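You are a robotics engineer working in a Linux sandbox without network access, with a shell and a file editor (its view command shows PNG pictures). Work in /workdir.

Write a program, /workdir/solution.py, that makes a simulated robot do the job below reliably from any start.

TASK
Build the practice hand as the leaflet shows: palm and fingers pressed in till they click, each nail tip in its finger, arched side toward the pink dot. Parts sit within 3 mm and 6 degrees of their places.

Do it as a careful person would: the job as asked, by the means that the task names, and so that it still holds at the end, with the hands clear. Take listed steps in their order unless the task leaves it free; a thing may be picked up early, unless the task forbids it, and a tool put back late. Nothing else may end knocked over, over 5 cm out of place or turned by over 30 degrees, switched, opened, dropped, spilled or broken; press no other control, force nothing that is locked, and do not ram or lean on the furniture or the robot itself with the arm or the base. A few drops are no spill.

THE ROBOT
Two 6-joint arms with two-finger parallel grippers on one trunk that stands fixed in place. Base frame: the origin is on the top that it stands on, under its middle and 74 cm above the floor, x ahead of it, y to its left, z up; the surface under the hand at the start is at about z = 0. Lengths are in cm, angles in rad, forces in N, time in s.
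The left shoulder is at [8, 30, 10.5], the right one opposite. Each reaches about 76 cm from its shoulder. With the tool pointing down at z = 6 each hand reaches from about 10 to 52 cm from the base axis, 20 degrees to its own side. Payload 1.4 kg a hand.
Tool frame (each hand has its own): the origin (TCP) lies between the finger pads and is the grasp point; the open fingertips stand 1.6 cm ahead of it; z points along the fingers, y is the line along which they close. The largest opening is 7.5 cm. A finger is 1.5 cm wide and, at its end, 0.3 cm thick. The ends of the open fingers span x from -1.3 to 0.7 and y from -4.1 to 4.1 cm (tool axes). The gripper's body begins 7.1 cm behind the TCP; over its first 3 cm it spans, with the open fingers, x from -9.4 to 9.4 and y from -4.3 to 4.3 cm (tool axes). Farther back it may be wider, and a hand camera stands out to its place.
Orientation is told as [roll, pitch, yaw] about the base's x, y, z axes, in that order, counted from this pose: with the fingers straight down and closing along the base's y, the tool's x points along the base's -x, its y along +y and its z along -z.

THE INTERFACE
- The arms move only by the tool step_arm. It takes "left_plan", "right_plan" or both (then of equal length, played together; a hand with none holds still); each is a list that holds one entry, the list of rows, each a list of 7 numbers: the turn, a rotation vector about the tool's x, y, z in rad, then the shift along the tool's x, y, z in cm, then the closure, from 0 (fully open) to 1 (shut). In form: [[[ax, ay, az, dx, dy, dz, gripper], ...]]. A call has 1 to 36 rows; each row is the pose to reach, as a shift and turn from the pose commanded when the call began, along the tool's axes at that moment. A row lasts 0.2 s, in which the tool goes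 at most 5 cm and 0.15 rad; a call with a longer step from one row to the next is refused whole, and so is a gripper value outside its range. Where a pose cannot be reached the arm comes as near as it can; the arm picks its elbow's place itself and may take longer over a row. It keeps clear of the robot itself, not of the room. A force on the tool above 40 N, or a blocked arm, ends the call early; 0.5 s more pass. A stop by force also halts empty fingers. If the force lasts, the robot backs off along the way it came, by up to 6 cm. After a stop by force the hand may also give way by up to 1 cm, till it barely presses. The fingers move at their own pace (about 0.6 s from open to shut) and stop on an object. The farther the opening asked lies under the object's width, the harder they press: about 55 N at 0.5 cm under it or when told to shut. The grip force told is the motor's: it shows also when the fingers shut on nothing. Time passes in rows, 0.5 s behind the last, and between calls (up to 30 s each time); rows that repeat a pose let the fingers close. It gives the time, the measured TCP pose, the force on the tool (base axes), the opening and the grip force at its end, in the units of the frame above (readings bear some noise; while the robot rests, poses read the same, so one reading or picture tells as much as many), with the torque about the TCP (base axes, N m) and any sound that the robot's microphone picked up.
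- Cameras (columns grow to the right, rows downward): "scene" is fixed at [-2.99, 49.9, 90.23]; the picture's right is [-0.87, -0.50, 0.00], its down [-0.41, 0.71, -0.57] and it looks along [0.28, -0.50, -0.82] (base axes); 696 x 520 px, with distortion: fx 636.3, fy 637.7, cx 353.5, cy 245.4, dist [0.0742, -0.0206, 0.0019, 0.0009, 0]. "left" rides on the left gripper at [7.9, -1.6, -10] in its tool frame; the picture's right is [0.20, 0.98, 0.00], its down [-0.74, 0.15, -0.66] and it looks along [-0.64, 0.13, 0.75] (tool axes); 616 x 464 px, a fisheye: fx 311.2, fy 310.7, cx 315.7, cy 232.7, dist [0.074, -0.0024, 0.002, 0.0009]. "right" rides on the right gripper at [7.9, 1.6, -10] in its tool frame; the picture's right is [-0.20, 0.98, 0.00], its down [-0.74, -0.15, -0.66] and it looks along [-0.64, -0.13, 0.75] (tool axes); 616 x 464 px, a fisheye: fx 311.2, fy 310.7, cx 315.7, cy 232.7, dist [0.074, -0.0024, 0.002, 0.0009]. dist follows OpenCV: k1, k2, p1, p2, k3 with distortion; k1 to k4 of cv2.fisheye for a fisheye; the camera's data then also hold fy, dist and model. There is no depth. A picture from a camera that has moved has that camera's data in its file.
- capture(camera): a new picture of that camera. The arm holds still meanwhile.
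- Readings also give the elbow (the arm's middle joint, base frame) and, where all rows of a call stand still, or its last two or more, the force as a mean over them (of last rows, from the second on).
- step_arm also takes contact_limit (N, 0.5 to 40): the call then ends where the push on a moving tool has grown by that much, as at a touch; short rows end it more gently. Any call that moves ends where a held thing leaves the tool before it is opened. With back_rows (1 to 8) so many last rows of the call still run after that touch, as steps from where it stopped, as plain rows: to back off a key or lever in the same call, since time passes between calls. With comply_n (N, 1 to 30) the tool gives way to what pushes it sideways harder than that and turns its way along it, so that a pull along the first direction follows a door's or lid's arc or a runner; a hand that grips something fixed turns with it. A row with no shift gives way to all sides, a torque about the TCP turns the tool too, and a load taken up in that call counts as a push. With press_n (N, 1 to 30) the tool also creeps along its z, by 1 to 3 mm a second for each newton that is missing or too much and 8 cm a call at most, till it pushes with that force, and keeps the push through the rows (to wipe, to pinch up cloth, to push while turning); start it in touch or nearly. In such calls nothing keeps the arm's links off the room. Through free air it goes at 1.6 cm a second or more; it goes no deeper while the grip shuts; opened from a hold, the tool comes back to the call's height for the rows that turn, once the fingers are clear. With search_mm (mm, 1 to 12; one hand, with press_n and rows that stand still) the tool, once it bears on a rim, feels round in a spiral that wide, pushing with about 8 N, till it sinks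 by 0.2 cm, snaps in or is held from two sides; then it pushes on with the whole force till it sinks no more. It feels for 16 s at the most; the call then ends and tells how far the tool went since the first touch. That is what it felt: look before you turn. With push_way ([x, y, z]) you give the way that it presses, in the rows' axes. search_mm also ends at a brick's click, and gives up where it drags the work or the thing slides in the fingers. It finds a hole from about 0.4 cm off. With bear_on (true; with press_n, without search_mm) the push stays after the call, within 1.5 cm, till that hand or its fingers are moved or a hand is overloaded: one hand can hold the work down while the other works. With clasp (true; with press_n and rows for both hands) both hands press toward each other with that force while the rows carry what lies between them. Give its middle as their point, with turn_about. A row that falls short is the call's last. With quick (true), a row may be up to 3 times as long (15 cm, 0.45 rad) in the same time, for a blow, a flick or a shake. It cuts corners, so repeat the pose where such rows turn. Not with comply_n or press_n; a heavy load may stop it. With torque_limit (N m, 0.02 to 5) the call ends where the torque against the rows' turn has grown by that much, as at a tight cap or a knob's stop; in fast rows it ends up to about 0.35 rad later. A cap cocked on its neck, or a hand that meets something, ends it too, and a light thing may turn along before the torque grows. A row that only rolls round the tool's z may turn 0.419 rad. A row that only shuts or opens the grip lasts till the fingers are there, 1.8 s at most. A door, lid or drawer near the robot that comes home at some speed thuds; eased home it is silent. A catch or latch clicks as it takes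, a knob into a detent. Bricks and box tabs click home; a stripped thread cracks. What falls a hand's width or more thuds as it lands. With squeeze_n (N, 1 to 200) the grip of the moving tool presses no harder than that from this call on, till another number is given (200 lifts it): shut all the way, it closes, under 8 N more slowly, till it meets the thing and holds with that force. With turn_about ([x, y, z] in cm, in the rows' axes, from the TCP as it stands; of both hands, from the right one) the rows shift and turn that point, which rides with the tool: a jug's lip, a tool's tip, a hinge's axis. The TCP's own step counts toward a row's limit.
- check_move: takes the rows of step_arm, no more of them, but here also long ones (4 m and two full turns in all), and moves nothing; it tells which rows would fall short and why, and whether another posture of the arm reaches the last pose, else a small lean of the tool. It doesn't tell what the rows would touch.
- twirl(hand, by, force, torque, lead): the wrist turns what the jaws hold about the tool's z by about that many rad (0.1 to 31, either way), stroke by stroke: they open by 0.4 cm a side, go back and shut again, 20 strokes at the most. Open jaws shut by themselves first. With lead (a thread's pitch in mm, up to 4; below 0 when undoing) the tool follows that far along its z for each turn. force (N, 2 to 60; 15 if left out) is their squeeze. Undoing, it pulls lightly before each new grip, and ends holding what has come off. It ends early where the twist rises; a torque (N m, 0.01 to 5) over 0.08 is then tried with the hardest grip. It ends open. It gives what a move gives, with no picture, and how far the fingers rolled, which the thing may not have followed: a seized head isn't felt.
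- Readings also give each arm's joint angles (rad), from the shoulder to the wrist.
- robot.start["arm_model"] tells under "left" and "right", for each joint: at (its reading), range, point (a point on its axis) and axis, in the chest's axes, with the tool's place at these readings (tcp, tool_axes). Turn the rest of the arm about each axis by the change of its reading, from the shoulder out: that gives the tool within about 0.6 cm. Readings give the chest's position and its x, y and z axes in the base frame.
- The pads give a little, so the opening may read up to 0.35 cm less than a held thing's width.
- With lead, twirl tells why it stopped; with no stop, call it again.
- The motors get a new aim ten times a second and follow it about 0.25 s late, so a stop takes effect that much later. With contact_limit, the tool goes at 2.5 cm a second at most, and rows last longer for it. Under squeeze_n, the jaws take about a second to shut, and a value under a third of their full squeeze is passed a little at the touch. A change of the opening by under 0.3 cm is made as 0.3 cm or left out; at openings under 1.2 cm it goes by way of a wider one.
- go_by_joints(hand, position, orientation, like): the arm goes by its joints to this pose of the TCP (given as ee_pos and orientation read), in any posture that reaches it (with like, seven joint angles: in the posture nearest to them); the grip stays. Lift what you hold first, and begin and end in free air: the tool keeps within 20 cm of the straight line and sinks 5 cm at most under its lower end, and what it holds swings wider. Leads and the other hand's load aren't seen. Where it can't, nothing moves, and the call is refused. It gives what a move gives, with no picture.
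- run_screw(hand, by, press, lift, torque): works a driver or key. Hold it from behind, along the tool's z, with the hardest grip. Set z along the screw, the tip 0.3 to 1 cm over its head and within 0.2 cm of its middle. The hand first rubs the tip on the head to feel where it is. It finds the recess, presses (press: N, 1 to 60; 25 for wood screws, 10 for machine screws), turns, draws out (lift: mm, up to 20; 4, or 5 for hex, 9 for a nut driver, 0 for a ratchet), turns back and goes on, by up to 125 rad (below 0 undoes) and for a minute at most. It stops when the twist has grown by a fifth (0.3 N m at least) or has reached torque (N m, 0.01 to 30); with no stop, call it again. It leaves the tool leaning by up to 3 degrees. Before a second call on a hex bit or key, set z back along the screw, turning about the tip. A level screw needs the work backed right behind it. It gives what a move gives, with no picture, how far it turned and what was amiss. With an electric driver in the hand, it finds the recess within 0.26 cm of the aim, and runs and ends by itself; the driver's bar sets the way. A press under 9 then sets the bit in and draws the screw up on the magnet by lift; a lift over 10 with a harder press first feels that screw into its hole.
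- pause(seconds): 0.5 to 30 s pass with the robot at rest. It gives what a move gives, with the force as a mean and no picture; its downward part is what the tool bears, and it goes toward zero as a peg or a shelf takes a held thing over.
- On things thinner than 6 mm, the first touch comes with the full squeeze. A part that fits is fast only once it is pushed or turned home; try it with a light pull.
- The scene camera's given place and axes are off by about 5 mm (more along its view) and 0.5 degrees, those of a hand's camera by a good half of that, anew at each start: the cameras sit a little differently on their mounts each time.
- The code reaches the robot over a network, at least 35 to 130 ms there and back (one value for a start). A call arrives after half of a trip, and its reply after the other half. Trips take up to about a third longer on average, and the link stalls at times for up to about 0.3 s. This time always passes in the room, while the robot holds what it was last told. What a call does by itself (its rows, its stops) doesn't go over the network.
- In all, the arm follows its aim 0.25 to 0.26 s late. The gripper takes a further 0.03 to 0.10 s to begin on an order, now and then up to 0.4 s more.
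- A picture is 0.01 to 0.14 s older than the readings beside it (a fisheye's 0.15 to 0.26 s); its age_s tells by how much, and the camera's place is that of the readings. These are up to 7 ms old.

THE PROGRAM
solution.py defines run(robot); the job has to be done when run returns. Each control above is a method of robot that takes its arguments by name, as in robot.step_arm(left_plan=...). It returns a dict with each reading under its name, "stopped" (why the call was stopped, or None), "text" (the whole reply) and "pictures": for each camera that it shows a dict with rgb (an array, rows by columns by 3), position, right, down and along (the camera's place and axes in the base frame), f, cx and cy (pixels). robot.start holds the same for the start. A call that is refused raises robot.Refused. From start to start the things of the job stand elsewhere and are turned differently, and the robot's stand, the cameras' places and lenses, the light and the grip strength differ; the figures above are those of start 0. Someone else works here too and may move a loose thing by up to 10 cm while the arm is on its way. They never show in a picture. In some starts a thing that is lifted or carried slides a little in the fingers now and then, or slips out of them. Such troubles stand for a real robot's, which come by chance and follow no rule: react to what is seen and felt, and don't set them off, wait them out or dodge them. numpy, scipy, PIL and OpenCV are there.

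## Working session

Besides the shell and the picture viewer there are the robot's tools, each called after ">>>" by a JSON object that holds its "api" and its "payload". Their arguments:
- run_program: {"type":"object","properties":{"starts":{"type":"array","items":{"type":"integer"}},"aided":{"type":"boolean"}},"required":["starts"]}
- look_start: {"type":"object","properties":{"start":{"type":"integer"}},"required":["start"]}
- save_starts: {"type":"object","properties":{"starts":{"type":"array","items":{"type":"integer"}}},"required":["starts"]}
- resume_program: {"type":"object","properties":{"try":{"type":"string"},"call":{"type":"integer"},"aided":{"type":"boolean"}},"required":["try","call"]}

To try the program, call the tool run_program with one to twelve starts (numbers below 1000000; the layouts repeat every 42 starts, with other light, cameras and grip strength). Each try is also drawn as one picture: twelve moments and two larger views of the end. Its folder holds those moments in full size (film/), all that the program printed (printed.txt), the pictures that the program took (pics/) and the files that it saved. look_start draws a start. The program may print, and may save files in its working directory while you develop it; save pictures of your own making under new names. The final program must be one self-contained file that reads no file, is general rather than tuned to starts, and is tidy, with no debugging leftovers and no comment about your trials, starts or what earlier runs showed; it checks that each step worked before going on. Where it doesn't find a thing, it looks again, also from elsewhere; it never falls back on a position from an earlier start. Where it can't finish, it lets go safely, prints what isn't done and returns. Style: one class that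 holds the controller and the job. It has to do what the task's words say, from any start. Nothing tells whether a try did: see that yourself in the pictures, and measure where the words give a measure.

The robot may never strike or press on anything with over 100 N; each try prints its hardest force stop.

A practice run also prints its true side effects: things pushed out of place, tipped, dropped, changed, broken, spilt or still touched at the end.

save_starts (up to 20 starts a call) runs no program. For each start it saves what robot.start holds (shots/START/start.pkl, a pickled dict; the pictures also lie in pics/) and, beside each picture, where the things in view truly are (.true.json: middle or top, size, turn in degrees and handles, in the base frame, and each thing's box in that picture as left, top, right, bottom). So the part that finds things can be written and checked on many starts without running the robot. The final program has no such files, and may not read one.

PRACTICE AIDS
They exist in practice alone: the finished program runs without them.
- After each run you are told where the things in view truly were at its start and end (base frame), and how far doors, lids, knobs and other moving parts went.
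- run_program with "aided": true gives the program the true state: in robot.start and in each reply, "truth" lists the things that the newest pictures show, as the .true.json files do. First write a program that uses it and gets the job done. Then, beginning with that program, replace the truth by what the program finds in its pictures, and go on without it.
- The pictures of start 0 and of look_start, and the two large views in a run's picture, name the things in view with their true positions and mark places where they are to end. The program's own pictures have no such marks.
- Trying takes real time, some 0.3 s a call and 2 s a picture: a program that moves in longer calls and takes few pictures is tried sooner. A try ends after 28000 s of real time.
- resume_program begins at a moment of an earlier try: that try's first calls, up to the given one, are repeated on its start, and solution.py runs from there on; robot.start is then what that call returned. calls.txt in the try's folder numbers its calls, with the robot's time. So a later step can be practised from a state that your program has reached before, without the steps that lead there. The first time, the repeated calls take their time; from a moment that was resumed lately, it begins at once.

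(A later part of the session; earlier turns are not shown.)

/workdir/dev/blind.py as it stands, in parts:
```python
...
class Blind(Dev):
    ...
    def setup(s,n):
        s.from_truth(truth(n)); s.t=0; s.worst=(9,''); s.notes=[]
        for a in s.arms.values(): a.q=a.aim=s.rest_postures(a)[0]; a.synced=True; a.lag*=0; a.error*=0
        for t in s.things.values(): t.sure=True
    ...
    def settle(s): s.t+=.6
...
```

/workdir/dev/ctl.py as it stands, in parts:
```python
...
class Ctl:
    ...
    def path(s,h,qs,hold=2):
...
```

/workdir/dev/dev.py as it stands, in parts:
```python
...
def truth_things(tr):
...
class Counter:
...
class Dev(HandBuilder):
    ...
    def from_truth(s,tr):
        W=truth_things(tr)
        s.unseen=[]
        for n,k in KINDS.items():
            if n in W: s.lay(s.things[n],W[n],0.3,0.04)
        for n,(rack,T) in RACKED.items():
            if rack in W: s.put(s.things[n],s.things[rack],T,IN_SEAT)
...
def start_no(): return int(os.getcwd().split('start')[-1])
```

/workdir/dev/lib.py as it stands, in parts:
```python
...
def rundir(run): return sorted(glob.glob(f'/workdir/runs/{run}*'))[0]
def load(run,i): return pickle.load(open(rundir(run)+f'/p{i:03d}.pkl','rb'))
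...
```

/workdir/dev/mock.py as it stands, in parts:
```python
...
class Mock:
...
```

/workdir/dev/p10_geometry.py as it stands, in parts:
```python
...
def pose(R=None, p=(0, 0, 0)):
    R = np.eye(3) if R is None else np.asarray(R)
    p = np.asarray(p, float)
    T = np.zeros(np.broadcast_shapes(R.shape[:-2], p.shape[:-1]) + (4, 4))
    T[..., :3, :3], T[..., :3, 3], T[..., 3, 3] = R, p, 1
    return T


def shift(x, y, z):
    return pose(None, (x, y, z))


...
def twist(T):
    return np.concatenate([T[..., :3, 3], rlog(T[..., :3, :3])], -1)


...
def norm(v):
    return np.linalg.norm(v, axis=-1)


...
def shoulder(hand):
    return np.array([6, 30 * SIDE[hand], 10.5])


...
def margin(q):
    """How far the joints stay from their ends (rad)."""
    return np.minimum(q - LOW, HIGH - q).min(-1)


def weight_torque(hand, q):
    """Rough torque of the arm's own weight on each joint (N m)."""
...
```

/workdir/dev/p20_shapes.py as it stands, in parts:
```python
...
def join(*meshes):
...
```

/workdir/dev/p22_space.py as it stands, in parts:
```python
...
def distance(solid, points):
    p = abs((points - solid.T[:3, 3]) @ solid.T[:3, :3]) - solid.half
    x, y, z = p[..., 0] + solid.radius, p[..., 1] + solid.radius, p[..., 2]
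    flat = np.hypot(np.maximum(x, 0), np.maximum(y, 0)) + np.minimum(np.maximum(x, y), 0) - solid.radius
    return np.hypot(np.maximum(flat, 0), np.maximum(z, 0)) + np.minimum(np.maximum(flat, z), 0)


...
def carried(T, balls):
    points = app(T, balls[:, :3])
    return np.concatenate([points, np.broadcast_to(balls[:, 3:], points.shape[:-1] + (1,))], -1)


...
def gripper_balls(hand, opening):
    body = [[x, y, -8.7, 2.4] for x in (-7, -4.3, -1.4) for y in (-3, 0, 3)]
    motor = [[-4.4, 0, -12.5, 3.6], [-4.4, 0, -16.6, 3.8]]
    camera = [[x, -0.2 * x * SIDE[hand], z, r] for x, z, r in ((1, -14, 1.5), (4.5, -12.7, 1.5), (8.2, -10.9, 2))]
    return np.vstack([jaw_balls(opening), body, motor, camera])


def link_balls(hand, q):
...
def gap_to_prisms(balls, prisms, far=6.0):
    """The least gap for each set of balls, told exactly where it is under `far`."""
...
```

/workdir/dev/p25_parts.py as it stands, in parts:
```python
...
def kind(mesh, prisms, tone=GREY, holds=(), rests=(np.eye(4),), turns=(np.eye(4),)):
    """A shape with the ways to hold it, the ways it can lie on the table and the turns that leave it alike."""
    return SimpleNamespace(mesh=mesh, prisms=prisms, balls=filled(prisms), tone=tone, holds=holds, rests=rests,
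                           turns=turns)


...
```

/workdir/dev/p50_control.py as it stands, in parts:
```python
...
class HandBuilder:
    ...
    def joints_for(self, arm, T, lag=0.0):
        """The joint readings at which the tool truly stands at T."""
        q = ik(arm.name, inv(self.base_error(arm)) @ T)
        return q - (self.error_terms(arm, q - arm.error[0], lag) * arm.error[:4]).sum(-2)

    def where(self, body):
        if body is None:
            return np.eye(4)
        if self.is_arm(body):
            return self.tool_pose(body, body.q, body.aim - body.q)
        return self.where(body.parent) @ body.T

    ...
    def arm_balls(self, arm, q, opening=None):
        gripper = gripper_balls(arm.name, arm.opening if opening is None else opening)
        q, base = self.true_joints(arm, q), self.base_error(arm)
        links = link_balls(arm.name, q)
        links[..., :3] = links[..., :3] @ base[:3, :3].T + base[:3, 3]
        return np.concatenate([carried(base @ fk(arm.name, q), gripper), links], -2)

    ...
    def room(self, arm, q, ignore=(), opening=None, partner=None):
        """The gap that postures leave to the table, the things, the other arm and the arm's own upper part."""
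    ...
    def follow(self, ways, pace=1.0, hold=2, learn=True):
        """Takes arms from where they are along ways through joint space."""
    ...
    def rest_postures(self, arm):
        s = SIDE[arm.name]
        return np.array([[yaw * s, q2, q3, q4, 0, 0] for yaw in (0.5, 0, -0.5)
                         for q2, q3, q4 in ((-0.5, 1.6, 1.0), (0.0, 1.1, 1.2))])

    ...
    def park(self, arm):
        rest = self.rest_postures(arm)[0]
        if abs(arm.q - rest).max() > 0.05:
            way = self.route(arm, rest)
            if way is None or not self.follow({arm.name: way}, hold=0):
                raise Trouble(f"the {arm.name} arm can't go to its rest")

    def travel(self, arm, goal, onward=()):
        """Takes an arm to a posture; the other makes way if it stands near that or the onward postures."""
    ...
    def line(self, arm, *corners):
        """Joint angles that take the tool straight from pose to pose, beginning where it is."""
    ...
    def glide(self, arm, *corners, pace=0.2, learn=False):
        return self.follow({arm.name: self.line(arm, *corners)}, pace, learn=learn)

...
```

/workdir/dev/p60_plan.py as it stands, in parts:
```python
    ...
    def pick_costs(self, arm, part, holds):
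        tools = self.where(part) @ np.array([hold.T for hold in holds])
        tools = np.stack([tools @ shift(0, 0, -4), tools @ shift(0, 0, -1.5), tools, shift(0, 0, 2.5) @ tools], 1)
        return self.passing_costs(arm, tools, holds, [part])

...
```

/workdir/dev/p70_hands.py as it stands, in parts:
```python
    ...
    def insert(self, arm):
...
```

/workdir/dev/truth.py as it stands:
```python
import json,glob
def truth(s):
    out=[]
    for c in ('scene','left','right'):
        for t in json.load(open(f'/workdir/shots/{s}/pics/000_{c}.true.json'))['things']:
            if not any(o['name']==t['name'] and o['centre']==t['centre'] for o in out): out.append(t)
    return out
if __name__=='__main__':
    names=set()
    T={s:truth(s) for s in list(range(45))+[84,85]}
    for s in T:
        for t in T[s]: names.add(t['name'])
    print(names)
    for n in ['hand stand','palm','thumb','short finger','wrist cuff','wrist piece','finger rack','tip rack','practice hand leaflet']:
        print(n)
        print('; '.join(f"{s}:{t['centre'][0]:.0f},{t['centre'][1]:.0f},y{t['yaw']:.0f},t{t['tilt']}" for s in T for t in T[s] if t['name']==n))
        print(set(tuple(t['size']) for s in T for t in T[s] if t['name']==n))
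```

View /workdir/out/a.png

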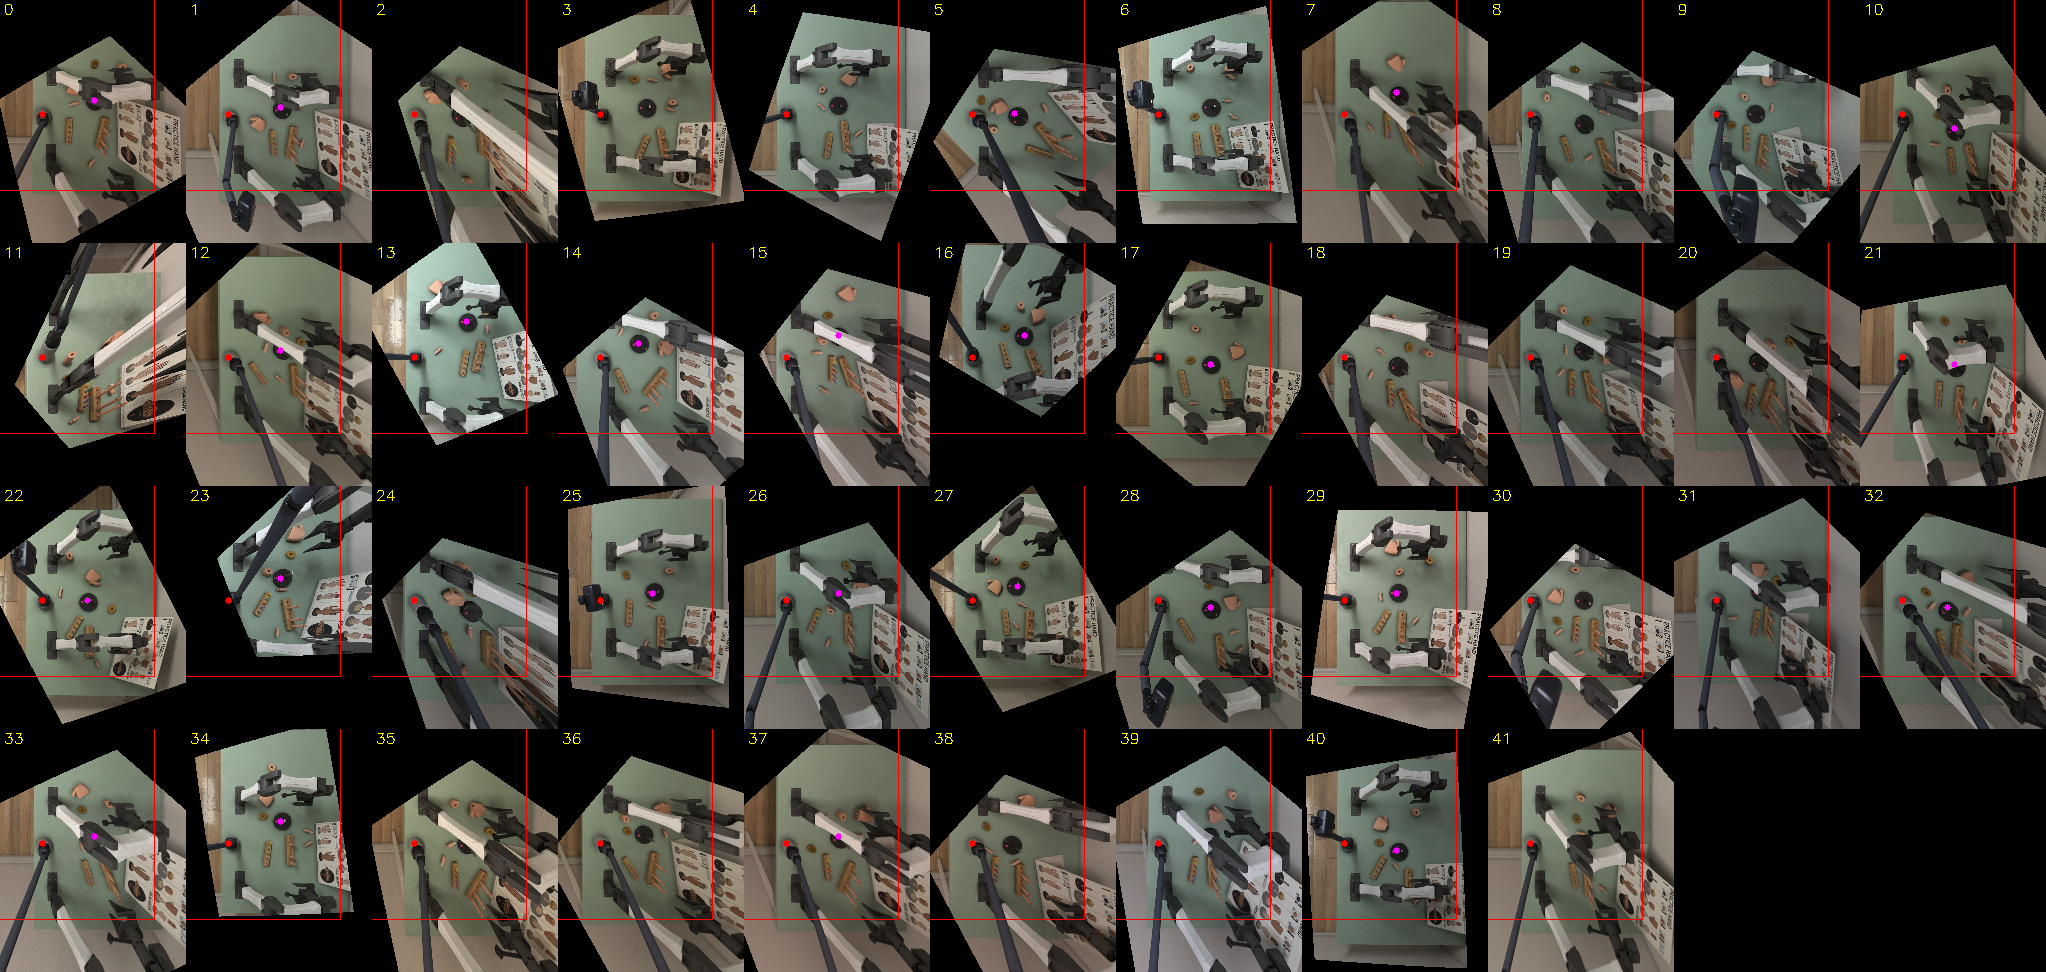

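```bash
cd /workdir
cat > solution.py <<'E'
import sys; sys.path.insert(0,'/workdir/dev')
from dev import *
def run(robot):
    s=Dev(Counter(robot)); s.from_truth(truth(start_no()%42)); s.unseen=[LOW_THINGS]; s.things['leaflet'].T is None and s.unseen.append(LEAFLET_ZONE)
    s.follow({hand: np.vstack([s.line(arm, shift(-3, 0, 5) @ s.where(arm)), s.rest_postures(arm)[0]]) for hand, arm in s.arms.items()})
    rng=np.random.default_rng(start_no()); log=[]; chk=[]
    for arm in s.arms.values():
        sd=SIDE[arm.name]; n=0
        while n<(40 if start_no()==27 else 0):
            T=pose(rz(rng.uniform(-3.2,3.2))@ry(rng.uniform(0,.7))@rz(rng.uniform(-3.2,3.2))@DOWN,[rng.uniform(0,16),sd*rng.uniform(-14,18),rng.uniform(2,6)])
            q=ik(arm.name,T); b=s.arm_balls(arm,q); g=gap_to_prisms(b[None],FIXTURES[:2])[0]
            if margin(q)<.1 or not 0<g<4.5: continue
            st=twist(inv(fk(arm.name,arm.aim))@T); n+=1
            r=robot.check_move(**{arm.name+'_plan':[[[*st[3:],*st[:3],0.0]]]}); chk.append((arm.name,q,r['text']))
        for k in range(14):
            while True:
                a=rng.uniform(-1.4,.4)*sd; r=rng.uniform(22,62); T=pose(rz(a)@ry(-rng.uniform(0,1))@rz(rng.uniform(-1.5,1.5))@DOWN,shoulder(arm.name)+[r*np.cos(a),r*np.sin(a),rng.uniform(6,12)])
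                q=s.joints_for(arm,np.array([T,shift(0,0,-3)@T]))
                if margin(q).min()>.08 and s.room(arm,q).min()>2.4: break
            q0=arm.q
            try: s.travel(arm,q[0])
            except Trouble: continue
            for j,(to,pace) in enumerate(((None,0),(shift(0,0,-3)@T,.2),(T,.2))):
                if to is not None: q0=arm.q; s.glide(arm,to,pace=pace)
                q1=arm.q; s.settle(); log.append((arm.name,j,q0,q1,arm.q,arm.aim))
        s.park(arm)
    pickle.dump((log,chk),open('lag.pkl','wb'))
E
```

```text
(no output)
```

>>> {"api": "run_program", "payload": {"starts": [27,13,34], "aided": true}}

```text
start 27: the program ran to its end; ended at 361 s after 253 calls; force stops 0; side effects: none; picture: runs/026_start27/film.png
truly, at the start (base frame, cm): wrist cuff middle [37.2, 24.9, 0.5], turned 23.0 degrees; wrist piece middle [17.1, 27.8, 1.5], turned 66.0 degrees; yellow nail tip middle [23.0, -8.4, 2.2], turned -83.0 degrees; purple nail tip middle [24.7, -21.9, 2.2], turned -83.0 degrees; teal nail tip middle [23.5, -11.8, 2.2], turned -83.0 degrees; blue nail tip middle [24.3, -18.5, 2.2], turned -83.0 degrees; red nail tip middle [23.9, -15.2, 2.2], turned -83.0 degrees; palm middle [15.6, 10.0, 1.7], turned -34.0 degrees; long finger middle [39.2, -25.8, 5.3], turned -94.0 degrees; medium finger middle [40.0, -13.2, 4.8], turned -94.0 degrees; medium finger middle [39.4, -21.6, 4.8], turned -94.0 degrees; short finger middle [30.9, -17.5, 0.9], turned -147.0 degrees; thumb middle [35.0, -2.9, 0.9], turned -103.0 degrees; finger rack middle [39.7, -17.4, 0.9], turned -94.0 degrees; practice hand leaflet middle [62.6, -23.4, 13.3], turned -85.0 degrees; hand stand middle [31.0, 10.0, 3.8], turned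 -90.0 degrees
truly, at the end (base frame, cm): wrist cuff middle [37.2, 24.9, 0.5], turned 23.0 degrees; wrist piece middle [17.1, 27.8, 1.5], turned 66.0 degrees; yellow nail tip middle [23.0, -8.4, 2.2], turned -83.0 degrees; purple nail tip middle [24.7, -21.9, 2.2], turned -83.0 degrees; teal nail tip middle [23.5, -11.8, 2.2], turned -83.0 degrees; blue nail tip middle [24.3, -18.5, 2.2], turned -83.0 degrees; red nail tip middle [23.9, -15.2, 2.2], turned -83.0 degrees; palm middle [15.6, 10.0, 1.7], turned -34.0 degrees; long finger middle [39.2, -25.8, 5.3], turned -94.0 degrees; medium finger middle [40.0, -13.2, 4.8], turned -94.0 degrees; medium finger middle [39.4, -21.6, 4.8], turned -94.0 degrees; short finger middle [30.9, -17.5, 0.9], turned -147.0 degrees; thumb middle [35.0, -2.9, 0.9], turned -103.0 degrees; finger rack middle [39.7, -17.4, 0.9], turned -94.0 degrees; tip rack middle [23.9, -15.2, 0.7], turned -83.0 degrees

start 13: the program ran to its end; ended at 348 s after 173 calls; force stops 0; side effects: none; picture: runs/026_start13/film.png
truly, at the start (base frame, cm): wrist cuff middle [48.3, 33.2, 0.5], turned 93.0 degrees; wrist piece middle [31.2, 45.7, 1.5], turned 27.0 degrees; yellow nail tip middle [34.7, 3.4, 2.2], turned -99.0 degrees; purple nail tip middle [32.5, -10.0, 2.2], turned -99.0 degrees; teal nail tip middle [34.2, 0.1, 2.2], turned -99.0 degrees; blue nail tip middle [33.1, -6.6, 2.2], turned -99.0 degrees; red nail tip middle [33.6, -3.3, 2.2], turned -99.0 degrees; palm middle [15.4, 49.2, 1.7], turned -139.0 degrees; long finger middle [41.4, -6.9, 5.3], turned -103.0 degrees; medium finger middle [44.2, 5.3, 4.8], turned -103.0 degrees; medium finger middle [42.3, -2.9, 4.8], turned -103.0 degrees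; short finger middle [15.3, 5.0, 0.9], turned -47.0 degrees; thumb middle [49.2, 20.1, 0.9], turned -171.0 degrees; hand stand middle [36.0, 25.0, 3.8], turned -90.0 degrees; tip rack middle [33.6, -3.3, 0.7], turned -99.0 degrees; finger rack middle [43.3, 1.2, 0.9], turned -103.0 degrees
truly, at the end (base frame, cm): wrist cuff middle [48.3, 33.2, 0.5], turned 93.0 degrees; wrist piece middle [31.2, 45.7, 1.5], turned 27.0 degrees; yellow nail tip middle [34.7, 3.4, 2.2], turned -99.0 degrees; purple nail tip middle [32.5, -10.0, 2.2], turned -99.0 degrees; teal nail tip middle [34.2, 0.1, 2.2], turned -99.0 degrees; blue nail tip middle [33.1, -6.6, 2.2], turned -99.0 degrees; red nail tip middle [33.6, -3.3, 2.2], turned -99.0 degrees; palm middle [15.4, 49.2, 1.7], turned -139.0 degrees; long finger middle [41.4, -6.9, 5.3], turned -103.0 degrees; medium finger middle [44.2, 5.3, 4.8], turned -103.0 degrees; medium finger middle [42.3, -2.9, 4.8], turned -103.0 degrees; short finger middle [15.3, 5.0, 0.9], turned -47.0 degrees; thumb middle [49.2, 20.1, 0.9], turned -171.0 degrees; hand stand middle [36.0, 25.0, 3.8], turned -90.0 degrees

start 34: the program ran to its end; ended at 354 s after 173 calls; force stops 0; side effects: none; picture: runs/026_start34/film.png
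truly, at the start (base frame, cm): wrist cuff middle [22.4, 18.6, 0.5], turned 14.0 degrees; wrist piece middle [28.4, 52.2, 1.5], turned -63.0 degrees; yellow nail tip middle [26.2, -1.0, 2.2], turned -98.0 degrees; purple nail tip middle [24.4, -14.5, 2.2], turned -98.0 degrees; teal nail tip middle [25.7, -4.3, 2.2], turned -98.0 degrees; blue nail tip middle [24.8, -11.1, 2.2], turned -98.0 degrees; red nail tip middle [25.3, -7.7, 2.2], turned -98.0 degrees; palm middle [23.9, 31.8, 1.7], turned -45.0 degrees; long finger middle [41.3, -13.8, 5.3], turned -89.0 degrees; medium finger middle [41.1, -1.2, 4.8], turned -89.0 degrees; medium finger middle [41.2, -9.6, 4.8], turned -89.0 degrees; short finger middle [54.3, -0.9, 0.9], turned -57.0 degrees; thumb middle [54.2, 7.7, 0.9], turned -96.0 degrees; hand stand middle [36.0, 15.0, 3.8], turned -90.0 degrees; finger rack middle [41.2, -5.4, 0.9], turned -89.0 degrees; tip rack middle [25.3, -7.7, 0.7], turned -98.0 degrees
truly, at the end (base frame, cm): wrist cuff middle [22.4, 18.6, 0.5], turned 14.0 degrees; wrist piece middle [28.4, 52.2, 1.5], turned -63.0 degrees; yellow nail tip middle [26.2, -1.0, 2.2], turned -98.0 degrees; purple nail tip middle [24.4, -14.5, 2.2], turned -98.0 degrees; teal nail tip middle [25.7, -4.3, 2.2], turned -98.0 degrees; blue nail tip middle [24.8, -11.1, 2.2], turned -98.0 degrees; red nail tip middle [25.3, -7.7, 2.2], turned -98.0 degrees; palm middle [23.9, 31.8, 1.7], turned -45.0 degrees; long finger middle [41.3, -13.8, 5.3], turned -89.0 degrees; medium finger middle [41.1, -1.2, 4.8], turned -89.0 degrees; medium finger middle [41.2, -9.6, 4.8], turned -89.0 degrees; short finger middle [54.3, -0.9, 0.9], turned -57.0 degrees; thumb middle [54.2, 7.7, 0.9], turned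 -96.0 degrees; hand stand middle [36.0, 15.0, 3.8], turned -90.0 degrees
```

```bash
cd /workdir/dev; cat > lg.py <<'E'
from lib import *
for st in (27,13,34):
    log,chk=pickle.load(open(rundir(f'026_start{st}')+'/lag.pkl','rb'))
    for h in SIDE:
        L=[l for l in log if l[0]==h]; q0,q1,q,aim=(np.array([l[k] for l in L]) for k in (2,3,4,5)); kind=np.array([l[1] for l in L])
        tau=weight_torque(h,q); lag=(aim-q)*1000; mv=q-q0; out=[]
        for j in range(6):
            m=(abs(mv[:,j])>0.025)&((kind>0)|(j in(0,4,5))); sg=np.sign(mv[m,j]); t=tau[m,j]
            A=np.c_[sg,sg*abs(t),t,np.ones(m.sum())] if j in(1,2,3,4) else np.c_[sg,np.ones(m.sum())]
            if m.sum()>5: c=np.linalg.lstsq(A,lag[m,j],rcond=None)[0]; out.append(f'J{j+1} n{m.sum()} {c.round(1)} sd{(lag[m,j]-A@c).std():.1f} t{abs(t).min():.1f}-{abs(t).max():.1f}')
        print(st,h,'; '.join(out),' settle %.1f'%(abs(q-q1).max(1).mean()*1000))
    for h,q,text in sorted(chk,key=lambda c:gap_to_prisms(np.vstack([carried(fk(c[0],c[1]),gripper_balls(c[0],7.5)),link_balls(c[0],c[1])])[None],FIXTURES[:2])[0]):
        b=np.vstack([carried(fk(h,q),gripper_balls(h,7.5)),link_balls(h,q)]); g=np.array([distance(F,b[:,:3])-b[:,3] for F in FIXTURES[:2]]); k=g.min(0).argmin()
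        if 'body' in text: print(h[0],g.min(1).round(1),k-JAW_BALLS,b[k].round(0),text[text.find('short by')-25:][:60])
        else: print('ok%.1f/%d'%(g.min(),k-JAW_BALLS),end=' ')
E
python lg.py
```

```text
27 left J1 n14 [ 4.1 -0.9] sd3.0 t0.0-0.0; J2 n7 [ 4.4  2.1 -0.3 -3.2] sd2.2 t0.7-9.2; J3 n28 [-18.6   6.1  -2.6  13.3] sd4.8 t4.8-6.0; J4 n28 [ 1.9 10.5  3.6 -6.5] sd3.9 t0.7-1.4; J5 n14 [   6.8 -124.3 -161.5    1.6] sd2.2 t0.0-0.1; J6 n14 [10.6  0.7] sd2.5 t0.0-0.0  settle 1.6
27 right J1 n13 [ 2.9 -0.6] sd2.8 t0.0-0.0; J2 n10 [ 6.7  1.5 -1.7  3.2] sd1.8 t1.5-8.2; J3 n28 [ 6.2  1.8 -3.8 18.8] sd6.2 t4.8-6.0; J4 n28 [ 7.   6.3  1.8 -3.3] sd5.2 t0.5-1.4; J5 n8 [  7.1  31.6 -28.4   1.1] sd1.5 t0.0-0.1; J6 n12 [ 7.7 -0.5] sd2.1 t0.0-0.0  settle 1.0
ok0.0/-15 ok0.1/-10 ok0.1/-16 ok0.2/13 ok0.2/-7 ok0.2/-9 ok0.4/-3 ok0.5/-24 ok0.5/-1 ok0.5/-10 ok0.5/-8 ok0.5/13 ok0.6/-16 l [0.6 3.9] -48 [ 2. -6.  4.  0.] d meet the robot's body; short by 4.1 cm and 0.157 rad; anot
l [0.7 2.2] -8 [6. 5. 7. 1.] d meet the robot's body; short by 21.6 cm and 0.768 rad; ano
ok0.9/26 ok0.9/-4 r [0.9 2.4] -15 [ 3. -6. 10.  1.] d meet the robot's body; short by 13.4 cm and 0.576 rad; ano
ok0.9/-32 ok1.0/-10 ok1.0/-47 ok1.0/-12 ok1.1/-4 ok1.2/-16 ok1.2/-48 l [1.2 1.8] 1 [ 2.  9. 10.  2.] d meet the robot's body; short by 25.3 cm and 1.292 rad; no 
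ok1.4/-23 ok1.4/-8 ok1.5/13 ok1.5/2 ok1.6/13 ok1.7/-2 ok2.0/13 ok2.1/-16 ok2.1/-12 ok2.2/-7 ok2.3/-7 ok2.3/-11 ok2.4/-8 ok2.4/-10 ok2.4/-47 ok2.4/-8 l [2.5 3.5] 2 [ 7.  7. 11.  2.] d meet the robot's body; short by 10.7 cm and 0.646 rad; no 
ok2.5/-15 ok2.5/-8 ok2.5/-7 l [2.5 5.8] -16 [ 4.  8. 10.  1.] d meet the robot's body; short by 6.2 cm and 0.192 rad; anot
ok2.5/-47 l [2.6 3.9] 13 [-3. -8. 12.  2.] d meet the robot's body; short by 16.3 cm and 0.314 rad; ano
ok2.7/13 ok2.7/13 ok2.8/13 ok3.2/1 ok3.3/13 ok3.3/-48 ok3.3/-8 ok3.3/-3 ok3.3/-7 ok3.3/-24 ok3.4/13 ok3.5/13 l [3.5 6.8] -8 [6. 8. 9. 1.] d meet the robot's body; short by 14.9 cm and 0.681 rad; no 
ok3.8/-2 ok3.9/13 ok3.9/13 ok3.9/-6 ok4.0/13 ok4.1/-24 ok4.1/13 ok4.1/-10 ok4.2/-8 ok4.2/-7 ok4.3/-15 ok4.3/13 ok4.3/-8 ok4.3/13 r [4.4 7.9] -3 [ 8. -8. 11.  1.] d meet the robot's body; short by 12.6 cm and 0.401 rad; ano
ok4.5/-8 ok4.5/-47 ok4.6/13 13 left J1 n13 [7.2 2.1] sd3.3 t0.0-0.0; J2 n9 [ 2.3  2.4 -0.9  1.7] sd2.2 t0.8-6.2; J3 n28 [ 7.   1.9 -3.  12.8] sd3.8 t4.8-6.0; J4 n28 [10.2  7.   3.  -3.2] sd3.3 t0.5-1.4; J5 n12 [  7.2 453.9 412.1  -1.7] sd5.5 t0.0-0.1; J6 n14 [10.5  0.7] sd3.4 t0.0-0.0  settle 1.4
13 right J1 n14 [ 7. -0.] sd3.0 t0.0-0.0; J2 n10 [ 5.3  1.3 -0.2 -1.1] sd2.0 t0.4-5.4; J3 n28 [-3.2  3.5 -1.6  5.9] sd3.5 t4.7-5.8; J4 n28 [ 5.8  8.5 -2.   0.7] sd3.6 t0.4-1.3; J5 n11 [ 4.6 84.7  1.7 -2.8] sd2.5 t0.0-0.1; J6 n13 [12.7  1.9] sd2.8 t0.0-0.0  settle 1.3
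34 left J1 n14 [6.3 1.4] sd2.8 t0.0-0.0; J2 n11 [ 5.2  1.7 -0.3  0.1] sd1.6 t0.4-6.1; J3 n28 [-0.1  3.1  0.6 -5.3] sd2.4 t4.8-5.9; J4 n28 [10.   6.4  0.4 -1.6] sd2.4 t0.6-1.3; J5 n13 [  5.3  94.4 -20.4  -2.3] sd3.2 t0.0-0.1; J6 n14 [7.  1.4] sd2.6 t0.0-0.0  settle 1.4
34 right J1 n14 [ 3.9 -0.7] sd2.5 t0.0-0.0; J2 n6 [11.2  0.5 -1.7  1.8] sd1.5 t1.3-7.5; J3 n28 [16.8 -0.1 -3.  13.1] sd4.0 t4.7-6.0; J4 n28 [10.2  4.6  2.9 -2.7] sd3.9 t0.4-1.4; J5 n10 [10.5 19.  60.   1.1] sd2.8 t0.0-0.1; J6 n11 [12.  -0.8] sd2.8 t0.0-0.0  settle 1.1
```

```bash
cd /workdir/dev; cat > t2.py <<'E'
from blind import *
s=Blind(Mock(5)); s.setup(5); p=s.things['cuff']; arm=s.arms['left']
for h in p.kind.holds[:14]:
    T=s.where(p)@h.T; q=s.joints_for(arm,T); b=s.arm_balls(arm,q,h.opening)
    hand=b[:-14]; L=b[-14:]; d=lambda A,B:(norm(A[:,None,:3]-B[:,:3])-A[:,None,3]-B[:,3]).min()
    print(h.T[:3,2].round(2),h.T[1,1].round(),q.round(2),'own hand %.1f wrist %.1f trunk %.1f %.1f'%(d(hand,L[:4]),d(L[-3:],L[:4]),*[(distance(F,b[:,:3])-b[:,3]).min() for F in FIXTURES[:2]]),s.pick_costs(arm,p,[h]))
E
python t2.py; python -c "
from dev import *
print([t['name'] for t in truth(3)]); import json; print(json.load(open('/workdir/shots/3/pics/000_scene.true.json')).keys(), len(json.load(open('/workdir/shots/3/pics/000_scene.true.json'))['things']))
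for n in range(42):
    W=truth_things(truth(n)); print(n,[k for k in ('stand','leaflet','finger rack','tip rack','cuff','wrist piece','palm','thumb','short finger') if k not in W],end='; ')"
```

```text
[ 0.71  0.   -0.71] 1.0 [-1.72  0.37  2.    1.56  0.07 -3.07] own hand 9.2 wrist 17.2 trunk -4.1 -3.1 [inf]
[ 0.5   0.   -0.87] 1.0 [-1.7   0.11  2.2   1.36  0.06 -3.04] own hand 6.9 wrist 15.2 trunk -3.8 -1.4 [inf]
[ 0.26  0.   -0.97] 1.0 [-1.68 -0.17  2.4   1.17  0.04 -3.01] own hand 4.2 wrist 12.8 trunk -0.8 -0.3 [inf]
[ 0.  0. -1.] 1.0 [-1.63 -0.46  2.61  0.99  0.   -2.96] own hand 1.4 wrist 9.1 trunk 1.6 1.9 [inf]
[-0.26  0.   -0.97] 1.0 [-1.55 -0.79  2.81  0.87 -0.07 -2.88] own hand -0.4 wrist 5.0 trunk 4.0 4.9 [inf]
[-0.5   0.   -0.87] 1.0 [-1.39 -1.18  2.99  0.84 -0.21 -2.77] own hand -3.8 wrist 0.4 trunk 6.2 8.3 [inf]
[-0.71  0.   -0.71] 1.0 [-1.07 -1.68  3.14  1.05 -0.5  -2.56] own hand -7.4 wrist -3.4 trunk 6.2 10.1 [inf]
[-0.71  0.   -0.71] -1.0 [-1.54 -1.04  2.93  0.49 -0.2   0.2 ] own hand -2.1 wrist 2.0 trunk 6.1 8.8 [inf]
[-0.5   0.   -0.87] -1.0 [-1.62 -0.67  2.73  0.56 -0.1   0.17] own hand -2.7 wrist 6.5 trunk 3.8 6.2 [inf]
[-0.26  0.   -0.97] -1.0 [-1.67 -0.35  2.53  0.7  -0.04  0.14] own hand -2.0 wrist 10.7 trunk 1.2 3.4 [0.39]
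[ 0.  0. -1.] -1.0 [-1.7  -0.07  2.33  0.87  0.    0.11] own hand 1.0 wrist 13.8 trunk -1.0 -0.3 [inf]
[ 0.26  0.   -0.97] -1.0 [-1.72  0.2   2.13  1.07  0.02  0.09] own hand 4.0 wrist 15.9 trunk -3.0 -2.0 [inf]
[ 0.5   0.   -0.87] -1.0 [-1.73  0.46  1.94  1.27  0.04  0.07] own hand 5.5 wrist 17.9 trunk -5.6 -3.0 [inf]
[ 0.71  0.   -0.71] -1.0 [-1.74  0.7   1.76  1.47  0.05  0.05] own hand 5.5 wrist 19.7 trunk -5.3 -4.6 [inf]
['wrist cuff', 'wrist piece', 'yellow nail tip', 'purple nail tip', 'teal nail tip', 'blue nail tip', 'red nail tip', 'palm', 'long finger', 'medium finger', 'medium finger', 'short finger', 'thumb', 'finger rack', 'tip rack', 'practice hand leaflet']
dict_keys(['time_s', 'things']) 16
0 []; 1 ['leaflet']; 2 ['stand']; 3 ['stand']; 4 ['stand']; 5 ['leaflet']; 6 ['stand']; 7 ['cuff']; 8 ['stand']; 9 ['stand']; 10 ['leaflet']; 11 ['stand']; 12 []; 13 ['leaflet']; 14 []; 15 []; 16 ['leaflet']; 17 []; 18 ['stand']; 19 ['stand']; 20 ['stand']; 21 ['thumb']; 22 []; 23 []; 24 ['stand']; 25 []; 26 ['leaflet']; 27 []; 28 []; 29 []; 30 ['stand']; 31 ['stand']; 32 ['wrist piece']; 33 ['thumb']; 34 ['leaflet']; 35 ['stand']; 36 ['stand']; 37 ['leaflet']; 38 ['stand']; 39 ['stand']; 40 []; 41 ['stand']; 
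```

```bash
cd /workdir; ls -la dev; wc -l dev/p*.py; cat dev/build.py
```

```text
total 640
drwxr-xr-x 3 agent agent   4096 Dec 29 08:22 .
drwxr-xr-x 8 agent agent   4096 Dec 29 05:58 ..
drwxr-xr-x 2 agent agent   4096 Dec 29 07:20 __pycache__
-rw-r--r-- 1 agent agent    321 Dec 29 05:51 a1.py
-rw-r--r-- 1 agent agent   1183 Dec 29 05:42 a2.py
-rw-r--r-- 1 agent agent   2081 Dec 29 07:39 blind.py
-rw-r--r-- 1 agent agent    198 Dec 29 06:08 build.py
-rw-r--r-- 1 agent agent    755 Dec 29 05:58 c1.py
-rw-r--r-- 1 agent agent 336004 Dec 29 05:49 cams.pkl
-rw-r--r-- 1 agent agent   1900 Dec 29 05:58 col.py
-rw-r--r-- 1 agent agent   2360 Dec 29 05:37 ctl.py
-rw-r--r-- 1 agent agent   4555 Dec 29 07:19 dev.py
-rw-r--r-- 1 agent agent   1774 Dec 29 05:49 e1.py
-rw-r--r-- 1 agent agent   1239 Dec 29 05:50 e2.py
-rw-r--r-- 1 agent agent   1269 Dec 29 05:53 e3.py
-rw-r--r-- 1 agent agent   1004 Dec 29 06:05 f1.py
-rw-r--r-- 1 agent agent    936 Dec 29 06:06 f2.py
-rw-r--r-- 1 agent agent    697 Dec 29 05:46 g1.py
-rw-r--r-- 1 agent agent   1966 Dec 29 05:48 g2.py
-rw-r--r-- 1 agent agent   1039 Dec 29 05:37 k0.py
-rw-r--r-- 1 agent agent    334 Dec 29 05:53 kin.py
-rw-r--r-- 1 agent agent   3641 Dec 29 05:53 kin_old.py
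-rw-r--r-- 1 agent agent    721 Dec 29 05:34 leaf.py
-rw-r--r-- 1 agent agent   1329 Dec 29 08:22 lg.py
-rw-r--r-- 1 agent agent   2397 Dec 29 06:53 lib.py
-rw-r--r-- 1 agent agent   2374 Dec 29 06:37 m_fing.py
-rw-r--r-- 1 agent agent   1291 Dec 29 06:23 m_palm.py
-rw-r--r-- 1 agent agent   1198 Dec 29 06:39 m_palm2.py
-rw-r--r-- 1 agent agent   4024 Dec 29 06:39 m_rest.py
-rw-r--r-- 1 agent agent   1668 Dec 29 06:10 mock.py
-rw-r--r-- 1 agent agent   1024 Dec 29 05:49 models.py
-rw-r--r-- 1 agent agent   7702 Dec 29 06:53 p10_geometry.py
-rw-r--r-- 1 agent agent   4095 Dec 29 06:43 p20_shapes.py
-rw-r--r-- 1 agent agent   6245 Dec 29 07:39 p22_space.py
-rw-r--r-- 1 agent agent   9527 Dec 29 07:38 p25_parts.py
-rw-r--r-- 1 agent agent  10305 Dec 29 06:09 p30_vision.py
-rw-r--r-- 1 agent agent   3751 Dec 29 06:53 p35_search.py
-rw-r--r-- 1 agent agent  18159 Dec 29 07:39 p50_control.py
-rw-r--r-- 1 agent agent   5677 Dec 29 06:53 p55_look.py
-rw-r--r-- 1 agent agent  10312 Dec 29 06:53 p57_find.py
-rw-r--r-- 1 agent agent   6384 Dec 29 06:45 p60_plan.py
-rw-r--r-- 1 agent agent   9075 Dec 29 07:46 p70_hands.py
-rw-r--r-- 1 agent agent    806 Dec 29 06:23 palm.pkl
-rw-r--r-- 1 agent agent   1422 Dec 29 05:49 s1.py
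-rw-r--r-- 1 agent agent   3522 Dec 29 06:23 sf.py
-rw-r--r-- 1 agent agent    988 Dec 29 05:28 sheet.py
-rw-r--r-- 1 agent agent    572 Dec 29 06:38 short.pkl
-rw-r--r-- 1 agent agent    169 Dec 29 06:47 sl.py
-rw-r--r-- 1 agent agent    867 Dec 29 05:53 t1.py
-rw-r--r-- 1 agent agent    506 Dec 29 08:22 t2.py
-rw-r--r-- 1 agent agent   1229 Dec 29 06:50 t_find.py
-rw-r--r-- 1 agent agent    984 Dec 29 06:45 t_plan.py
-rw-r--r-- 1 agent agent    655 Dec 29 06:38 thumb.pkl
-rw-r--r-- 1 agent agent    833 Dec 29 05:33 truth.py
-rw-r--r-- 1 agent agent  12122 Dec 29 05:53 vis.py
-rw-r--r-- 1 agent agent    823 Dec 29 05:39 vs.py
-rw-r--r-- 1 agent agent   1199 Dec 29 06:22 vt.py
-rw-r--r-- 1 agent agent    747 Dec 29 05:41 vz.py
-rw-r--r-- 1 agent agent    753 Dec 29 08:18 w1.py
  233 dev/p10_geometry.py
   86 dev/p20_shapes.py
  143 dev/p22_space.py
  159 dev/p25_parts.py
  195 dev/p30_vision.py
   70 dev/p35_search.py
  359 dev/p50_control.py
  102 dev/p55_look.py
  176 dev/p57_find.py
  104 dev/p60_plan.py
  172 dev/p70_hands.py
 1799 total
import glob,os
def source(): return ''.join(open(f).read() for f in sorted(glob.glob('/workdir/dev/p[0-9][0-9]_*.py')))
if __name__=='__main__':
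    open('/workdir/solution.py','w').write(source())
```

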